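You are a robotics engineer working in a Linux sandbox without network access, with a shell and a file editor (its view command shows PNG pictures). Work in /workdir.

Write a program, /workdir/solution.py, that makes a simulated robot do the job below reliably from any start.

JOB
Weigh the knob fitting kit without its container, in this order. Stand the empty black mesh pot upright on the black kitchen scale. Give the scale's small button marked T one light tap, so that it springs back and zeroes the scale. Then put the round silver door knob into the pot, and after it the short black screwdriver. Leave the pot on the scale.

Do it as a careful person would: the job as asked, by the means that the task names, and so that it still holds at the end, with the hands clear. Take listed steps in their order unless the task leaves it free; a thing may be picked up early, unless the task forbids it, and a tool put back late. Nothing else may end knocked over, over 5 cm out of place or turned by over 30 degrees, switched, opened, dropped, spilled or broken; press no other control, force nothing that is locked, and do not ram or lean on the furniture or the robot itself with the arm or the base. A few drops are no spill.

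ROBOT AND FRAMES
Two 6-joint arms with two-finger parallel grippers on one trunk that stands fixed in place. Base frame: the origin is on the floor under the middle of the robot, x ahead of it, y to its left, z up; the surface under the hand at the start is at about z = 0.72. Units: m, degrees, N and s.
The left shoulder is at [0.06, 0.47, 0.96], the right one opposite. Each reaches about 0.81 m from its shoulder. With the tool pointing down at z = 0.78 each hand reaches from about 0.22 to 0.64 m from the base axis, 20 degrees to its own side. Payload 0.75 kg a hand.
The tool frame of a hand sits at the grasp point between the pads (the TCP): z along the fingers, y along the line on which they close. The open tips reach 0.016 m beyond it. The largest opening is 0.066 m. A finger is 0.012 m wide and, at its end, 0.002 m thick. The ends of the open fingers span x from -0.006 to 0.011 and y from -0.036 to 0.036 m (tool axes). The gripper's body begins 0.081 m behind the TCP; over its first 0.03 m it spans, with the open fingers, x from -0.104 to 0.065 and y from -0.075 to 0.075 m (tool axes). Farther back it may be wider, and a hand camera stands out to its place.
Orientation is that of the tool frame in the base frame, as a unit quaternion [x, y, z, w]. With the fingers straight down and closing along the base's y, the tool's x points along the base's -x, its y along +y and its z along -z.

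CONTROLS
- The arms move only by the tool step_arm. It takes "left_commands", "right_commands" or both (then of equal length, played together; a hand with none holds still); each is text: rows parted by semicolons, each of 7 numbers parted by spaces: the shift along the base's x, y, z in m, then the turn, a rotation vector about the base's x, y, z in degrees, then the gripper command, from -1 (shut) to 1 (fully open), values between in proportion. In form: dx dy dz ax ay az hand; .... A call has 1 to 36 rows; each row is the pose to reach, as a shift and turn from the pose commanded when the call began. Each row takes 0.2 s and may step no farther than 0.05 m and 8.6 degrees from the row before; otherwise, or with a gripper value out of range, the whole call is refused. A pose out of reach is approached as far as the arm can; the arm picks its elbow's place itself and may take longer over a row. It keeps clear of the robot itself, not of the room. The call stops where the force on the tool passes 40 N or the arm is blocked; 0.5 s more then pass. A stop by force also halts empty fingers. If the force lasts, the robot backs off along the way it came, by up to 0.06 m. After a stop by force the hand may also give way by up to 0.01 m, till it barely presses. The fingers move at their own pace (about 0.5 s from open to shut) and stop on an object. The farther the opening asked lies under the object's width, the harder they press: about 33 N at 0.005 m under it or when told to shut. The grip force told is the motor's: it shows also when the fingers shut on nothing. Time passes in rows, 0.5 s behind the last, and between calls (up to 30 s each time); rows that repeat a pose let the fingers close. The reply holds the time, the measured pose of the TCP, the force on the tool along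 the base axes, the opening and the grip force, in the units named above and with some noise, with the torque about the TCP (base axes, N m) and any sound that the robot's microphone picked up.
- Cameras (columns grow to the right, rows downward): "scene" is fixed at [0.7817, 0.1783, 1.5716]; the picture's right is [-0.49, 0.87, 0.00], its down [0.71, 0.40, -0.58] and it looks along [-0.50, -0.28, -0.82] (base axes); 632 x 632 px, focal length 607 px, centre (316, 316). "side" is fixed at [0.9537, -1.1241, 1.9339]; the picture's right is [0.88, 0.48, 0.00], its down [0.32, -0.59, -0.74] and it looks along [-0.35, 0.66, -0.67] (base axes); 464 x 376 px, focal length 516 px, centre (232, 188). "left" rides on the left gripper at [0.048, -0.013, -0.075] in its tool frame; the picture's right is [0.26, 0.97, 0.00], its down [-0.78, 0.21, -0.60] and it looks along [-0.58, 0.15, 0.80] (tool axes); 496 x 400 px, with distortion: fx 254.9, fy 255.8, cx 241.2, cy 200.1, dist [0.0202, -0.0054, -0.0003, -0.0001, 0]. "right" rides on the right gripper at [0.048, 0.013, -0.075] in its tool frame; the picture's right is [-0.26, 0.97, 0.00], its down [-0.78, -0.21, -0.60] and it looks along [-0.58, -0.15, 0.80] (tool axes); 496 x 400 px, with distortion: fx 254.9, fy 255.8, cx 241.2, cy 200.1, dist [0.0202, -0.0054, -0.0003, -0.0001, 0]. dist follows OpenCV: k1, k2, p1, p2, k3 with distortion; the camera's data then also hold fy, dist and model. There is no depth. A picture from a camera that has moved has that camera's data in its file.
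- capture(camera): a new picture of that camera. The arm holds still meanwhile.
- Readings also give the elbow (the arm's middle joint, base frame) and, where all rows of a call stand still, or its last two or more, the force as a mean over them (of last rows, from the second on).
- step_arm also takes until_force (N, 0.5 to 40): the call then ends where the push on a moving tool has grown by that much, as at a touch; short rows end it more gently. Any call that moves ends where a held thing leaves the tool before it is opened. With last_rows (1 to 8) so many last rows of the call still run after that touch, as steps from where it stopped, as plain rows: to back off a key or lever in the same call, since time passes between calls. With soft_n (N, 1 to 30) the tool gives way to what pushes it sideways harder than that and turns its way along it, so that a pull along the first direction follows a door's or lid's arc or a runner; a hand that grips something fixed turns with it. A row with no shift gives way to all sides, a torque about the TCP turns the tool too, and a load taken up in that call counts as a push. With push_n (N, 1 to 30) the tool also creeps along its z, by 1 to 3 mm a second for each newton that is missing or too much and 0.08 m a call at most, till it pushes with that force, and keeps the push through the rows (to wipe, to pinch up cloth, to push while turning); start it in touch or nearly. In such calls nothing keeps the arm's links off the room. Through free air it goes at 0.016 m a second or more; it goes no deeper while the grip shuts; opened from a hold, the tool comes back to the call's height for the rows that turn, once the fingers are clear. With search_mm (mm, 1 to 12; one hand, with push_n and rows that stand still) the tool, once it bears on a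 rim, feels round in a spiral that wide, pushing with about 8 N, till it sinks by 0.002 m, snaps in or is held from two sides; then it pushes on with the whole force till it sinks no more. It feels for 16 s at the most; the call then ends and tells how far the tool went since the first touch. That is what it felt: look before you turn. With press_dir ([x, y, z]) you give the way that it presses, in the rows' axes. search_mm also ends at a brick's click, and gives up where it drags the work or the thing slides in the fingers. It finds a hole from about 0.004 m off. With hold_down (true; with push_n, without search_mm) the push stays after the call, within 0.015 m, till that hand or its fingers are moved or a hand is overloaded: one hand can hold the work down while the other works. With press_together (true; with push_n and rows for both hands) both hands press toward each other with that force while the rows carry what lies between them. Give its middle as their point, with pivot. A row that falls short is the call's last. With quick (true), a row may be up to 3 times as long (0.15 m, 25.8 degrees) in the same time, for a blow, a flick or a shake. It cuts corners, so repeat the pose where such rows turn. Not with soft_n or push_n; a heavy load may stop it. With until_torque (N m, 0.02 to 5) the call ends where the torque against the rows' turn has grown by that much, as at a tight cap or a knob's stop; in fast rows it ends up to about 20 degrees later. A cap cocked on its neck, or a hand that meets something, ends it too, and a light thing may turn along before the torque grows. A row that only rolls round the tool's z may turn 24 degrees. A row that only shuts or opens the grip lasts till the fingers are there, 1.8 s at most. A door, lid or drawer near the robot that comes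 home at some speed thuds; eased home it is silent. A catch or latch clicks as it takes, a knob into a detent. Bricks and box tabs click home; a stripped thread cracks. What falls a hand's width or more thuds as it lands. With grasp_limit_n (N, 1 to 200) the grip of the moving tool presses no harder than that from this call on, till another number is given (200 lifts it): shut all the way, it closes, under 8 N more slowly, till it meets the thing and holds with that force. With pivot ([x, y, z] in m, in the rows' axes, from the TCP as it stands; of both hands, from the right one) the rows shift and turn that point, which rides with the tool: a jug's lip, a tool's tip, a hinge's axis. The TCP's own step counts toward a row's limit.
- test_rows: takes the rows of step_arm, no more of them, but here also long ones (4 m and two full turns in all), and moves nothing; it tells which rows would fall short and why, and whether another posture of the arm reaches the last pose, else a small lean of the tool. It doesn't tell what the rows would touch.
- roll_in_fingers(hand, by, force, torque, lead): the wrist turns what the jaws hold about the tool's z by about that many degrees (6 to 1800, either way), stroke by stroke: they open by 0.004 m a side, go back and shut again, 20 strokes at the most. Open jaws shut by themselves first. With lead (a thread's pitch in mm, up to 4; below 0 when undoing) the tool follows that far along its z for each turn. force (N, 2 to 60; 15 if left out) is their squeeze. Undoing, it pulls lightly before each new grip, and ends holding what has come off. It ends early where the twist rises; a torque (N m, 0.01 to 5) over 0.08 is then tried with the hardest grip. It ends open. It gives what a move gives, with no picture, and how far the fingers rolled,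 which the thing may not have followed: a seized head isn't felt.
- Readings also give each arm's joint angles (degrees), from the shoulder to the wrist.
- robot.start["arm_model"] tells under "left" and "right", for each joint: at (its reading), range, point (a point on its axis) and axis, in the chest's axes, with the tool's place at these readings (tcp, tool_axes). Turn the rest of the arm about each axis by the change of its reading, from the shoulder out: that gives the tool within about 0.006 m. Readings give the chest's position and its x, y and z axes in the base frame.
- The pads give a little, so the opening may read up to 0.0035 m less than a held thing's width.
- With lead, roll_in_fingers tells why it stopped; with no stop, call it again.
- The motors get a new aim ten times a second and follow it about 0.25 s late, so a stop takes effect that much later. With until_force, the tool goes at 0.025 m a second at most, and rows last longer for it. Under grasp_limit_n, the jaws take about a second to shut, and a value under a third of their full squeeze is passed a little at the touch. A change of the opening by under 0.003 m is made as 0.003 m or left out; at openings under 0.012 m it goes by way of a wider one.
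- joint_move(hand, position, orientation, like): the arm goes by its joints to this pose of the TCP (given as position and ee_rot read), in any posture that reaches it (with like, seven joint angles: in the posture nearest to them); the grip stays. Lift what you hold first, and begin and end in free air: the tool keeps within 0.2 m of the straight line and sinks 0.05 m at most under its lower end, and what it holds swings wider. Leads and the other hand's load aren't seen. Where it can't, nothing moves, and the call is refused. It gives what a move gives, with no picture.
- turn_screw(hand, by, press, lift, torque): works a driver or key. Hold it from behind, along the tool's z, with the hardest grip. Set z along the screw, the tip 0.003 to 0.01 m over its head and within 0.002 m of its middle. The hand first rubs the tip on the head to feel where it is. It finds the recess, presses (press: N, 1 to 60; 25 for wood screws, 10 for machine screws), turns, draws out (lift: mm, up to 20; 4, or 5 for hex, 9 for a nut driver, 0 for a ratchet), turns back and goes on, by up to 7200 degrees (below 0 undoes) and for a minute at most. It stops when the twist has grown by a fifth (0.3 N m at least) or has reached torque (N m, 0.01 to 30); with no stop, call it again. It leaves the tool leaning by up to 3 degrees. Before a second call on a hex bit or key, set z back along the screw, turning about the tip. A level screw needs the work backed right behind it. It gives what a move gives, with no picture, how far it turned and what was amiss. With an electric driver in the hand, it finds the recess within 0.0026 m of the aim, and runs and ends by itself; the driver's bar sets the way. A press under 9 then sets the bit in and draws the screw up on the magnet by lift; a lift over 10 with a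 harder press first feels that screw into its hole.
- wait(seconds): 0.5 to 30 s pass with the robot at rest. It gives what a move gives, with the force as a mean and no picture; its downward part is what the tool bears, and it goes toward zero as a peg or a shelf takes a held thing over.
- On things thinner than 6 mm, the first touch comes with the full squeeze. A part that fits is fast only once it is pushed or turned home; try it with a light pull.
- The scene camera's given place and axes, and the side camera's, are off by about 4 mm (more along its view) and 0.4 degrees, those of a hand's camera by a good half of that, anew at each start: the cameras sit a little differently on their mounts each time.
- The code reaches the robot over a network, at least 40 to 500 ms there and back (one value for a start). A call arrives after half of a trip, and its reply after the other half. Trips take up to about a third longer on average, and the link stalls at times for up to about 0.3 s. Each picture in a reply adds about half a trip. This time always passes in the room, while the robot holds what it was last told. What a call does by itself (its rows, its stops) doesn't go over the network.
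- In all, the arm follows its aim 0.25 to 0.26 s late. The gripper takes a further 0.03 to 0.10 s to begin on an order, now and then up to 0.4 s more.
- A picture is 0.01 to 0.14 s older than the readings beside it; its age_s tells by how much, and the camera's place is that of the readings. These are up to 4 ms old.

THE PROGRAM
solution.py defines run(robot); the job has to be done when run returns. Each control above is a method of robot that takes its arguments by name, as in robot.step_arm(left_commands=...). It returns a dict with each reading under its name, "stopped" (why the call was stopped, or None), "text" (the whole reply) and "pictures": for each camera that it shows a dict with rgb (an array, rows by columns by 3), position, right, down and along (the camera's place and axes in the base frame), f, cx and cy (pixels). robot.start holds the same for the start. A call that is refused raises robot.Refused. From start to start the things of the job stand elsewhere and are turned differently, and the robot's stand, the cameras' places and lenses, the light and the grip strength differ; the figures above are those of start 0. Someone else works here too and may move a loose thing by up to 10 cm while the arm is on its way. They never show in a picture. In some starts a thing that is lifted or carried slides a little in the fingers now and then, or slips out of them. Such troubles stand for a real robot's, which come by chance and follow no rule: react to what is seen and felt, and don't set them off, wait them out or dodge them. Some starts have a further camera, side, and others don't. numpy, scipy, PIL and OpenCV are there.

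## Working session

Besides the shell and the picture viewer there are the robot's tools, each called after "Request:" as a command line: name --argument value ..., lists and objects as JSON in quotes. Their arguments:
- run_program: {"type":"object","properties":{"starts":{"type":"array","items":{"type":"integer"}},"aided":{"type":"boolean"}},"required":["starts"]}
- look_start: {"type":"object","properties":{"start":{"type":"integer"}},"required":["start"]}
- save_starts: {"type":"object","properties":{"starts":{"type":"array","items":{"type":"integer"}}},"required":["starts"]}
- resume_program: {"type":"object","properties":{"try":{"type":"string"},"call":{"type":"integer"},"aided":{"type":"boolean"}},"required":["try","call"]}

Start 0 reads:
time_s: 0.0
left_position: [0.3454, 0.0785, 1.0031]
left_ee_rot: [0.001, 1.0, 0.005, -0.003]
left_wrist_force: [0.7, -1.6, 0.3]
left_ft_torque: [-0.01, -0.03, -0.03]
left_grip_width: 0.066
left_finger_force: 0.0
left_joint angles: [53.9, 26.4, 0.0, 63.4, 0.1, 90.9, 53.8]
left_elbow: [0.17, 0.3191, 1.2019]
right_position: [0.3225, -0.2672, 1.1252]
right_ee_rot: [-0.001, 1.0, -0.003, -0.003]
right_wrist_force: [-0.2, -0.2, -0.1]
right_ft_torque: [0.02, 0.02, 0.01]
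right_grip_width: 0.066
right_finger_force: 0.3
right_joint angles: [37.7, -3.8, 0.0, 81.9, 0.0, 102.4, 37.6]
right_elbow: [0.0909, -0.4459, 1.2632]
chest position: [0.0001, -0.0001, 0.96]
chest axes: [[1.0, -0.0002, 0.0], [0.0002, 1.0, 0.0], [0.0, 0.0, 1.0]]
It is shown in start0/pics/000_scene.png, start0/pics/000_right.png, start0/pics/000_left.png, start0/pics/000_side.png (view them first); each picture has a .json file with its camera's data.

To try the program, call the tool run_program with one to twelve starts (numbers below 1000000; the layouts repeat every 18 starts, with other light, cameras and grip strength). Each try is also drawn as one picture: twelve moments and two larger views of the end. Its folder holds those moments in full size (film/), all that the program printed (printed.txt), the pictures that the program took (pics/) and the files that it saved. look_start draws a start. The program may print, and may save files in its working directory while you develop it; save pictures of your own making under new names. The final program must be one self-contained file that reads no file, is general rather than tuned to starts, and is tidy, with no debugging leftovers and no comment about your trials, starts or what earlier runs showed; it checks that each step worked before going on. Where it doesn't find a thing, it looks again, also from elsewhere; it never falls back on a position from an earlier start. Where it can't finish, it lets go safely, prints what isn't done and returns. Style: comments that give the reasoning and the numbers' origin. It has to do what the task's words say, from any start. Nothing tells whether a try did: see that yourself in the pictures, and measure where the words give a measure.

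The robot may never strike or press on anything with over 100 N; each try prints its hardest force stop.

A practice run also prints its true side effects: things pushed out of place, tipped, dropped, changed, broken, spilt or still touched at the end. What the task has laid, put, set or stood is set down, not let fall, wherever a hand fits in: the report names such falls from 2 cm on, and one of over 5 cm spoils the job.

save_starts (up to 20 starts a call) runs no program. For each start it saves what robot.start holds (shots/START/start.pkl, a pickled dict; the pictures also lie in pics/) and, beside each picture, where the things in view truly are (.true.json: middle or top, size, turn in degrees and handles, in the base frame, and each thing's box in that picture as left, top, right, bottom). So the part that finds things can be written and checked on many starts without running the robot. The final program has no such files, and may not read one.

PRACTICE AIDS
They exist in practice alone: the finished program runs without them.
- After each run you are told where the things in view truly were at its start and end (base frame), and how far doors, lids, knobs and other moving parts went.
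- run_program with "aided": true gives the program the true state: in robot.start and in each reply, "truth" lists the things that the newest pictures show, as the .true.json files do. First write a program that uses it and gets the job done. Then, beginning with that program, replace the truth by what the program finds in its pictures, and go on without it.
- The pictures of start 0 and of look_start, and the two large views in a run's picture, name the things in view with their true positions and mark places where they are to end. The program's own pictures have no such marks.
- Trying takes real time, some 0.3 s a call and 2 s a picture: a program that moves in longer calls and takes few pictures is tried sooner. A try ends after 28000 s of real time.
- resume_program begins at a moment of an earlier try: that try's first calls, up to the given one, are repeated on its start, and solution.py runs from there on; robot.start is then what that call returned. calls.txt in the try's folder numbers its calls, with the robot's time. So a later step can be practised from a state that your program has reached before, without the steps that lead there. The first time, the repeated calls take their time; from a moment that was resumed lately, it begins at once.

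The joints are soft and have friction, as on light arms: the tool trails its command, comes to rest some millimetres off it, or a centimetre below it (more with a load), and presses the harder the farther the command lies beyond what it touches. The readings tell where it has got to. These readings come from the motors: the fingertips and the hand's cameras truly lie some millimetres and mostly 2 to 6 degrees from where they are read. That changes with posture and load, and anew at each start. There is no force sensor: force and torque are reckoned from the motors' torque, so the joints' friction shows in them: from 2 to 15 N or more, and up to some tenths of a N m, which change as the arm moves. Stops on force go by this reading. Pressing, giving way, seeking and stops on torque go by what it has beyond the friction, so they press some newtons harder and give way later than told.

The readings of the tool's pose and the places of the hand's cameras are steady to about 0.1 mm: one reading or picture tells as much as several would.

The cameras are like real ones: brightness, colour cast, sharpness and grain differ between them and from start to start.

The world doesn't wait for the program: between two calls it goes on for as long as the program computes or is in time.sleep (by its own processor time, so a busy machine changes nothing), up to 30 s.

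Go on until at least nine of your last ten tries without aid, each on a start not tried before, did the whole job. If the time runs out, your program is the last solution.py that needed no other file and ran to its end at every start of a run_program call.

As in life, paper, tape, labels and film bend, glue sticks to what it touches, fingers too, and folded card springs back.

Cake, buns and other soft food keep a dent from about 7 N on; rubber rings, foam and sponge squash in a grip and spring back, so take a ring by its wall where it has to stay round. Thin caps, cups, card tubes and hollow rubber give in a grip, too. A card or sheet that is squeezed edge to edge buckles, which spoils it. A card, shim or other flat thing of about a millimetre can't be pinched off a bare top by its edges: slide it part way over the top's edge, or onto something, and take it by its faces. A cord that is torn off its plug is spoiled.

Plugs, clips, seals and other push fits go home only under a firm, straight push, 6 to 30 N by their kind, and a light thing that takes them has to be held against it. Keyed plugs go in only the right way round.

```bash
cd /workdir; ls -laR . | head -60; cat start0/pics/*.json; nproc; python3 -c "import sys,numpy,scipy,cv2,PIL;print(sys.version,numpy.__version__,scipy.__version__,cv2.__version__,PIL.__version__)"
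```

```text
.:
total 16
drwxr-xr-x  4 agent agent 4096 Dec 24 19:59 .
drwxr-xr-x 22 root  root  4096 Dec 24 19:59 ..
drwxr-xr-x  2 agent agent 4096 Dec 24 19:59 pics
drwxr-xr-x  3 agent agent 4096 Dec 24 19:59 start0

./pics:
total 8
drwxr-xr-x 2 agent agent 4096 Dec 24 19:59 .
drwxr-xr-x 4 agent agent 4096 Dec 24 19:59 ..

./start0:
total 12
drwxr-xr-x 3 agent agent 4096 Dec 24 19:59 .
drwxr-xr-x 4 agent agent 4096 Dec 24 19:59 ..
drwxr-xr-x 2 agent agent 4096 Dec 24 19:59 pics

./start0/pics:
total 1284
drwxr-xr-x 2 agent agent   4096 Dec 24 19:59 .
drwxr-xr-x 3 agent agent   4096 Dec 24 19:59 ..
-rw-r--r-- 1 agent agent    277 Jan  1  1970 000_left.json
-rw-r--r-- 1 agent agent 238849 Jan  1  1970 000_left.png
-rw-r--r-- 1 agent agent    280 Jan  1  1970 000_right.json
-rw-r--r-- 1 agent agent 296308 Jan  1  1970 000_right.png
-rw-r--r-- 1 agent agent    198 Jan  1  1970 000_scene.json
-rw-r--r-- 1 agent agent 511001 Jan  1  1970 000_scene.png
-rw-r--r-- 1 agent agent    198 Jan  1  1970 000_side.json
-rw-r--r-- 1 agent agent 235490 Jan  1  1970 000_side.png
{"position": [0.2986, 0.0654, 1.0782], "right": [-0.2555, 0.9667, 0.0108], "down": [0.7808, 0.1997, 0.592], "along": [0.5701, 0.1598, -0.8058], "f": 254.9, "cx": 241.2, "cy": 200.1, "fy": 255.8, "dist": [0.0202, -0.0054, -0.0003, -0.0001, 0], "model": "radial", "age_s": 0.081}{"position": [0.2748, -0.2542, 1.2008], "right": [0.254, 0.9672, -0.0074], "down": [0.7801, -0.2003, 0.5927], "along": [0.5718, -0.1563, -0.8054], "f": 254.9, "cx": 241.2, "cy": 200.1, "fy": 255.8, "dist": [0.0202, -0.0054, -0.0003, -0.0001, 0], "model": "radial", "age_s": 0.091}{"position": [0.7817, 0.1783, 1.5716], "right": [-0.4929, 0.8701, 0.0], "down": [0.7103, 0.4024, -0.5776], "along": [-0.5026, -0.2847, -0.8163], "f": 607.3, "cx": 316.0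, "cy": 316.0, "age_s": 0.082}{"position": [0.9537, -1.1241, 1.9339], "right": [0.8796, 0.4757, 0.0], "down": [0.3174, -0.5869, -0.7448], "along": [-0.3543, 0.6552, -0.6673], "f": 516.5, "cx": 232.0, "cy": 188.0, "age_s": 0.109}2
3.13.15 (main, Aug  5 2026, 12:25:43) [GCC 15.3.0] 2.3.5 1.16.1 4.12.0 12.3.0
```

View /workdir/start0/pics/000_scene.png

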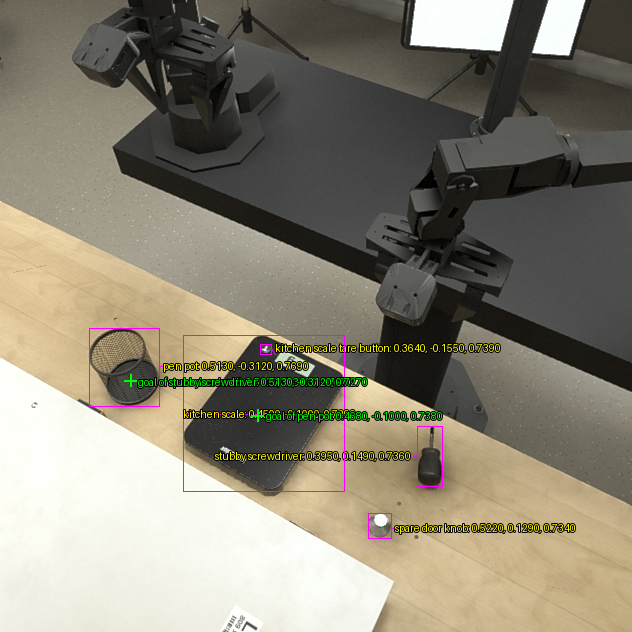

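View /workdir/start0/pics/000_right.png

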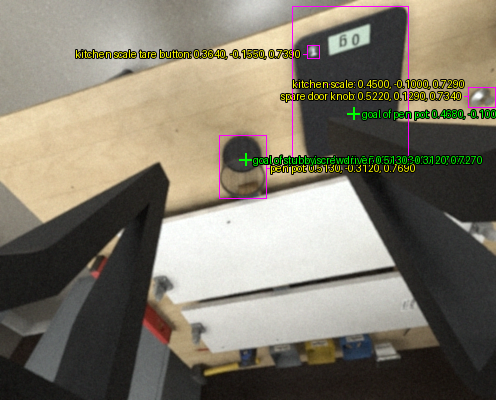

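View /workdir/start0/pics/000_left.png

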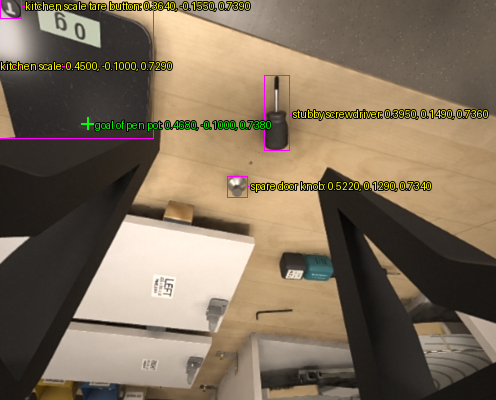

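View /workdir/start0/pics/000_side.png

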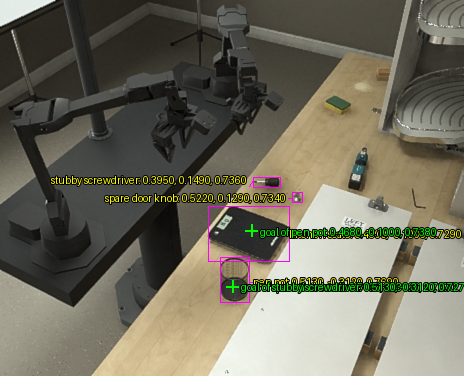

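Request:
save_starts --starts '[0,1,2,3,4,5,6,7,8,9,10,11,12,13,14,15,16,17]'

```text
shots/0: start.pkl, pics/000_scene.true.json, pics/000_right.true.json, pics/000_left.true.json, pics/000_side.true.json
shots/1: start.pkl, pics/000_scene.true.json, pics/000_right.true.json, pics/000_left.true.json, pics/000_side.true.json
shots/2: start.pkl, pics/000_scene.true.json, pics/000_right.true.json, pics/000_left.true.json, pics/000_side.true.json
shots/3: start.pkl, pics/000_scene.true.json, pics/000_right.true.json, pics/000_left.true.json, pics/000_side.true.json
shots/4: start.pkl, pics/000_scene.true.json, pics/000_right.true.json, pics/000_left.true.json, pics/000_side.true.json
shots/5: start.pkl, pics/000_scene.true.json, pics/000_right.true.json, pics/000_left.true.json, pics/000_side.true.json
shots/6: start.pkl, pics/000_scene.true.json, pics/000_right.true.json, pics/000_left.true.json, pics/000_side.true.json
shots/7: start.pkl, pics/000_scene.true.json, pics/000_right.true.json, pics/000_left.true.json, pics/000_side.true.json
shots/8: start.pkl, pics/000_scene.true.json, pics/000_right.true.json, pics/000_left.true.json, pics/000_side.true.json
shots/9: start.pkl, pics/000_scene.true.json, pics/000_right.true.json, pics/000_left.true.json, pics/000_side.true.json
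shots/10: start.pkl, pics/000_scene.true.json, pics/000_right.true.json, pics/000_left.true.json, pics/000_side.true.json
shots/11: start.pkl, pics/000_scene.true.json, pics/000_right.true.json, pics/000_left.true.json, pics/000_side.true.json
shots/12: start.pkl, pics/000_scene.true.json, pics/000_right.true.json, pics/000_left.true.json, pics/000_side.true.json
shots/13: start.pkl, pics/000_scene.true.json, pics/000_right.true.json, pics/000_left.true.json, pics/000_side.true.json
shots/14: start.pkl, pics/000_scene.true.json, pics/000_right.true.json, pics/000_left.true.json, pics/000_side.true.json
shots/15: start.pkl, pics/000_scene.true.json, pics/000_right.true.json, pics/000_left.true.json, pics/000_side.true.json
shots/16: start.pkl, pics/000_scene.true.json, pics/000_right.true.json, pics/000_left.true.json, pics/000_side.true.json
shots/17: start.pkl, pics/000_scene.true.json, pics/000_right.true.json, pics/000_left.true.json, pics/000_side.true.json
```

```bash
cd /workdir; ls shots/0 shots/0/pics; cat shots/0/pics/000_scene.true.json; echo; python3 -c "
import pickle
s=pickle.load(open('shots/0/start.pkl','rb'))
for k,v in s.items():
    if k=='pictures':
        for c,p in v.items(): print(c,{a:(b if a!='rgb' else b.shape) for a,b in p.items()})
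    else: print(k,v)
"
```

```text
shots/0:
pics
start.pkl

shots/0/pics:
000_left.json
000_left.png
000_left.true.json
000_right.json
000_right.png
000_right.true.json
000_scene.json
000_scene.png
000_scene.true.json
000_side.json
000_side.png
000_side.true.json
{"time_s": 0.0, "things": [{"name": "pen pot", "centre": [0.513, -0.312, 0.769], "size": [0.08, 0.08, 0.098], "yaw": -76.0, "tilt": 0, "foot_top_z": [0.72, 0.818], "box": [89, 328, 159, 406]}, {"name": "kitchen scale pan", "top": [0.468, -0.1, 0.738], "size": [0.146, 0.14], "yaw": -90.0}, {"name": "kitchen scale tare button", "centre": [0.364, -0.155, 0.739], "handles": [[0.364, -0.155, 0.741]], "moves": "slides", "axis": [0.0, 0.0, -1.0], "now": -0.0, "shut_open": [0.0, 0.002], "box": [260, 344, 271, 354]}, {"name": "spare door knob", "centre": [0.522, 0.129, 0.734], "size": [0.032, 0.032, 0.028], "yaw": 123.0, "tilt": 0, "foot_top_z": [0.72, 0.748], "box": [368, 513, 391, 538]}, {"name": "stubby screwdriver", "centre": [0.395, 0.149, 0.736], "size": [0.095, 0.036, 0.033], "yaw": -160.0, "tilt": 0, "foot_top_z": [0.72, 0.753], "handles": [[0.419, 0.158, 0.736]], "box": [417, 426, 442, 486]}, {"name": "kitchen scale", "centre": [0.45, -0.1, 0.729], "size": [0.17, 0.22, 0.018], "yaw": -90.0, "tilt": 0, "foot_top_z": [0.72, 0.738], "box": [183, 335, 344, 491]}]}
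stopped None
text time_s: 0.0
left_position: [0.3454, 0.0785, 1.0031]
left_ee_rot: [0.001, 1.0, 0.005, -0.003]
left_wrist_force: [0.7, -1.6, 0.3]
left_ft_torque: [-0.01, -0.03, -0.03]
left_grip_width: 0.066
left_finger_force: 0.0
left_joint angles: [53.9, 26.4, 0.0, 63.4, 0.1, 90.9, 53.8]
left_elbow: [0.17, 0.3191, 1.2019]
right_position: [0.3225, -0.2672, 1.1252]
right_ee_rot: [-0.001, 1.0, -0.003, -0.003]
right_wrist_force: [-0.2, -0.2, -0.1]
right_ft_torque: [0.02, 0.02, 0.01]
right_grip_width: 0.066
right_finger_force: 0.3
right_joint angles: [37.7, -3.8, 0.0, 81.9, 0.0, 102.4, 37.6]
right_elbow: [0.0909, -0.4459, 1.2632]
chest position: [0.0001, -0.0001, 0.96]
chest axes: [[1.0, -0.0002, 0.0], [0.0002, 1.0, 0.0], [0.0, 0.0, 1.0]]
time_s 0.0
left_position [0.3454, 0.0785, 1.0031]
left_ee_rot [0.001, 1.0, 0.005, -0.003]
left_wrist_force [0.7, -1.6, 0.3]
left_ft_torque [-0.01, -0.03, -0.03]
left_grip_width 0.066
left_finger_force 0.0
left_joint angles [53.9, 26.4, 0.0, 63.4, 0.1, 90.9, 53.8]
left_elbow [0.17, 0.3191, 1.2019]
right_position [0.3225, -0.2672, 1.1252]
right_ee_rot [-0.001, 1.0, -0.003, -0.003]
right_wrist_force [-0.2, -0.2, -0.1]
right_ft_torque [0.02, 0.02, 0.01]
right_grip_width 0.066
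right_finger_force 0.3
right_joint angles [37.7, -3.8, 0.0, 81.9, 0.0, 102.4, 37.6]
right_elbow [0.0909, -0.4459, 1.2632]
chest position [0.0001, -0.0001, 0.96]
chest axes [[1.0, -0.0002, 0.0], [0.0002, 1.0, 0.0], [0.0, 0.0, 1.0]]
scene {'position': array([0.7817, 0.1783, 1.5716]), 'right': array([-0.4929,  0.8701,  0.    ]), 'down': array([ 0.7103,  0.4024, -0.5776]), 'along': array([-0.5026, -0.2847, -0.8163]), 'f': 607.3, 'cx': 316.0, 'cy': 316.0, 'age_s': 0.082, 'rgb': (632, 632, 3)}
right {'position': array([ 0.2748, -0.2542,  1.2008]), 'right': array([ 0.254 ,  0.9672, -0.0074]), 'down': array([ 0.7801, -0.2003,  0.5927]), 'along': array([ 0.5718, -0.1563, -0.8054]), 'f': 254.9, 'cx': 241.2, 'cy': 200.1, 'fy': 255.8, 'dist': array([ 0.0202, -0.0054, -0.0003, -0.0001,  0.    ]), 'model': 'radial', 'age_s': 0.091, 'rgb': (400, 496, 3)}
left {'position': array([0.2986, 0.0654, 1.0782]), 'right': array([-0.2555,  0.9667,  0.0108]), 'down': array([0.7808, 0.1997, 0.592 ]), 'along': array([ 0.5701,  0.1598, -0.8058]), 'f': 254.9, 'cx': 241.2, 'cy': 200.1, 'fy': 255.8, 'dist': array([ 0.0202, -0.0054, -0.0003, -0.0001,  0.    ]), 'model': 'radial', 'age_s': 0.081, 'rgb': (400, 496, 3)}
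side {'position': array([ 0.9537, -1.1241,  1.9339]), 'right': array([0.8796, 0.4757, 0.    ]), 'down': array([ 0.3174, -0.5869, -0.7448]), 'along': array([-0.3543,  0.6552, -0.6673]), 'f': 516.5, 'cx': 232.0, 'cy': 188.0, 'age_s': 0.109, 'rgb': (376, 464, 3)}
arm_model {'left': {'at': [53.88, 26.43, 0.0, 63.41, 0.08, 90.87, 53.76], 'range': [[-175.0, 175.0], [-104.0, 70.0], [0.0, 0.0], [2.0, 178.0], [-175.0, 175.0], [-105.0, 126.0], [-175.0, 175.0]], 'point': [[0.06, 0.47, -0.048], [0.06, 0.47, 0.0], [0.06, 0.47, 0.0], [0.1702, 0.319, 0.2421], [0.2881, 0.1575, 0.2427], [0.347, 0.0767, 0.2429], [0.3461, 0.0777, 0.1382]], 'axis': [[0.0, 0.0, -1.0], [0.8078, 0.5895, 0.0], [0.0, 0.0, 0.0], [0.8078, 0.5895, 0.0], [-0.5895, 0.8078, -0.0027], [0.8078, 0.5895, -0.0014], [0.0085, -0.0092, 0.9999]], 'slides': [False, False, False, False, False, False, False], 'tcp': [0.3454, 0.0785, 0.0432], 'tool_axes': [[-1.0, 0.0013, 0.0077], [0.0013, 1.0, 0.0092], [-0.0077, 0.0092, -0.9999]]}, 'right': {'at': [37.74, -3.75, 0.0, 81.89, -0.03, 102.36, 37.62], 'range': [[-175.0, 175.0], [-104.0, 70.0], [0.0, 0.0], [2.0, 178.0], [-175.0, 175.0], [-105.0, 126.0], [-175.0, 175.0]], 'point': [[0.06, -0.47, -0.0481], [0.06, -0.47, 0.0], [0.06, -0.47, 0.0], [0.0915, -0.4456, 0.3033], [0.2462, -0.3258, 0.3444], [0.3236, -0.2659, 0.3649], [0.323, -0.2666, 0.2602]], 'axis': [[0.0, 0.0, 1.0], [-0.6121, 0.7908, 0.0], [0.0, 0.0, 0.0], [-0.6121, 0.7908, 0.0], [0.7739, 0.599, 0.2055], [-0.612, 0.7909, -0.0006], [-0.0065, -0.0058, -1.0]], 'slides': [False, False, False, False, False, False, False], 'tcp': [0.3224, -0.2671, 0.1652], 'tool_axes': [[-1.0, -0.0011, 0.0057], [-0.0012, 1.0, -0.0058], [-0.0057, -0.0058, -1.0]]}}
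```

```bash
cd /workdir; mkdir -p dev; cat > dev/mont.py <<'E'
import pickle,sys,numpy as np,cv2
def load(i): return pickle.load(open(f'/workdir/shots/{i}/start.pkl','rb'))
if __name__=='__main__':
    for k in range(3):
        ims=[]
        for i in range(k*6,k*6+6):
            s=load(i); im=s['pictures']['scene']['rgb'][:,:,::-1].copy()
            print(i,list(s['pictures']),im.shape,s['pictures']['scene']['position'],s['pictures']['scene']['f'],s['left_position'],s['right_position'])
            im=cv2.resize(im,(632,632))
            cv2.putText(im,str(i),(10,30),0,1,(0,0,255),2); ims.append(im)
        cv2.imwrite(f'dev/m{k}.png',np.vstack([np.hstack(ims[:3]),np.hstack(ims[3:])]))
E
python3 dev/mont.py
```

```text
0 ['scene', 'right', 'left', 'side'] (632, 632, 3) [0.7817 0.1783 1.5716] 607.3 [0.3454, 0.0785, 1.0031] [0.3225, -0.2672, 1.1252]
1 ['scene', 'right', 'left', 'side'] (632, 632, 3) [0.892  0.3891 1.2859] 671.5 [0.328, 0.1349, 1.0337] [0.2797, -0.0787, 1.0766]
2 ['scene', 'right', 'left', 'side'] (632, 632, 3) [ 1.0344 -0.1455  1.3039] 593.4 [0.3481, 0.0666, 1.0237] [0.3908, -0.3414, 1.1072]
3 ['scene', 'right', 'left', 'side'] (632, 632, 3) [0.8761 0.3099 1.419 ] 652.4 [0.2668, 0.1146, 1.0669] [0.3755, -0.1847, 1.0041]
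4 ['scene', 'right', 'left', 'side'] (632, 632, 3) [0.7915 0.3684 1.5121] 673.0 [0.3289, 0.1308, 1.004] [0.3403, -0.0966, 1.0033]
5 ['scene', 'right', 'left', 'side'] (632, 632, 3) [0.8231 0.4382 1.444 ] 595.1 [0.3346, 0.1167, 1.0032] [0.3792, -0.2717, 1.0693]
6 ['scene', 'right', 'left', 'side'] (632, 632, 3) [0.9309 0.1922 1.3314] 586.7 [0.3521, 0.0401, 1.034] [0.2961, -0.1947, 1.101]
7 ['scene', 'right', 'left', 'side'] (632, 632, 3) [ 0.9419 -0.0353  1.3433] 587.9 [0.3364, 0.1118, 1.0029] [0.363, -0.2086, 1.0413]
8 ['scene', 'right', 'left', 'side'] (632, 632, 3) [0.9689 0.1738 1.4199] 573.2 [0.337, 0.1088, 1.0032] [0.4058, -0.2684, 1.0487]
9 ['scene', 'right', 'left', 'side'] (632, 632, 3) [0.9452 0.2337 1.3249] 604.0 [0.3499, 0.0544, 1.0028] [0.3535, -0.2237, 1.036]
10 ['scene', 'right', 'left', 'side'] (632, 632, 3) [1.2868 0.0029 1.5776] 868.2 [0.3524, 0.0372, 1.0021] [0.4357, -0.3803, 1.0303]
11 ['scene', 'right', 'left', 'side'] (632, 632, 3) [ 1.0109 -0.1109  1.3614] 593.5 [0.3377, 0.1055, 1.0475] [0.354, -0.2225, 1.0406]
12 ['scene', 'right', 'left', 'side'] (632, 632, 3) [ 0.9928 -0.0287  1.2663] 653.9 [0.3475, 0.0663, 1.0029] [0.3096, -0.1722, 1.0546]
13 ['scene', 'right', 'left', 'side'] (632, 632, 3) [ 0.8653 -0.2958  1.4997] 690.8 [0.3457, 0.0764, 1.0411] [0.2913, -0.201, 1.1014]
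14 ['scene', 'right', 'left', 'side'] (632, 632, 3) [ 0.819  -0.3671  1.5263] 703.9 [0.2815, 0.0701, 1.0449] [0.2881, -0.2065, 1.1195]
15 ['scene', 'right', 'left', 'side'] (632, 632, 3) [0.937  0.2227 1.4493] 548.7 [0.2832, 0.0638, 1.0648] [0.3318, -0.2548, 1.0943]
16 ['scene', 'right', 'left', 'side'] (632, 632, 3) [1.2586 0.0217 1.3934] 465.4 [0.3299, 0.1284, 1.004] [0.3006, -0.7426, 1.0257]
17 ['scene', 'right', 'left', 'side'] (632, 632, 3) [ 0.3474 -0.792   1.3152] 719.0 [0.3479, 0.0678, 1.0367] [0.3024, -0.1843, 1.0917]
```

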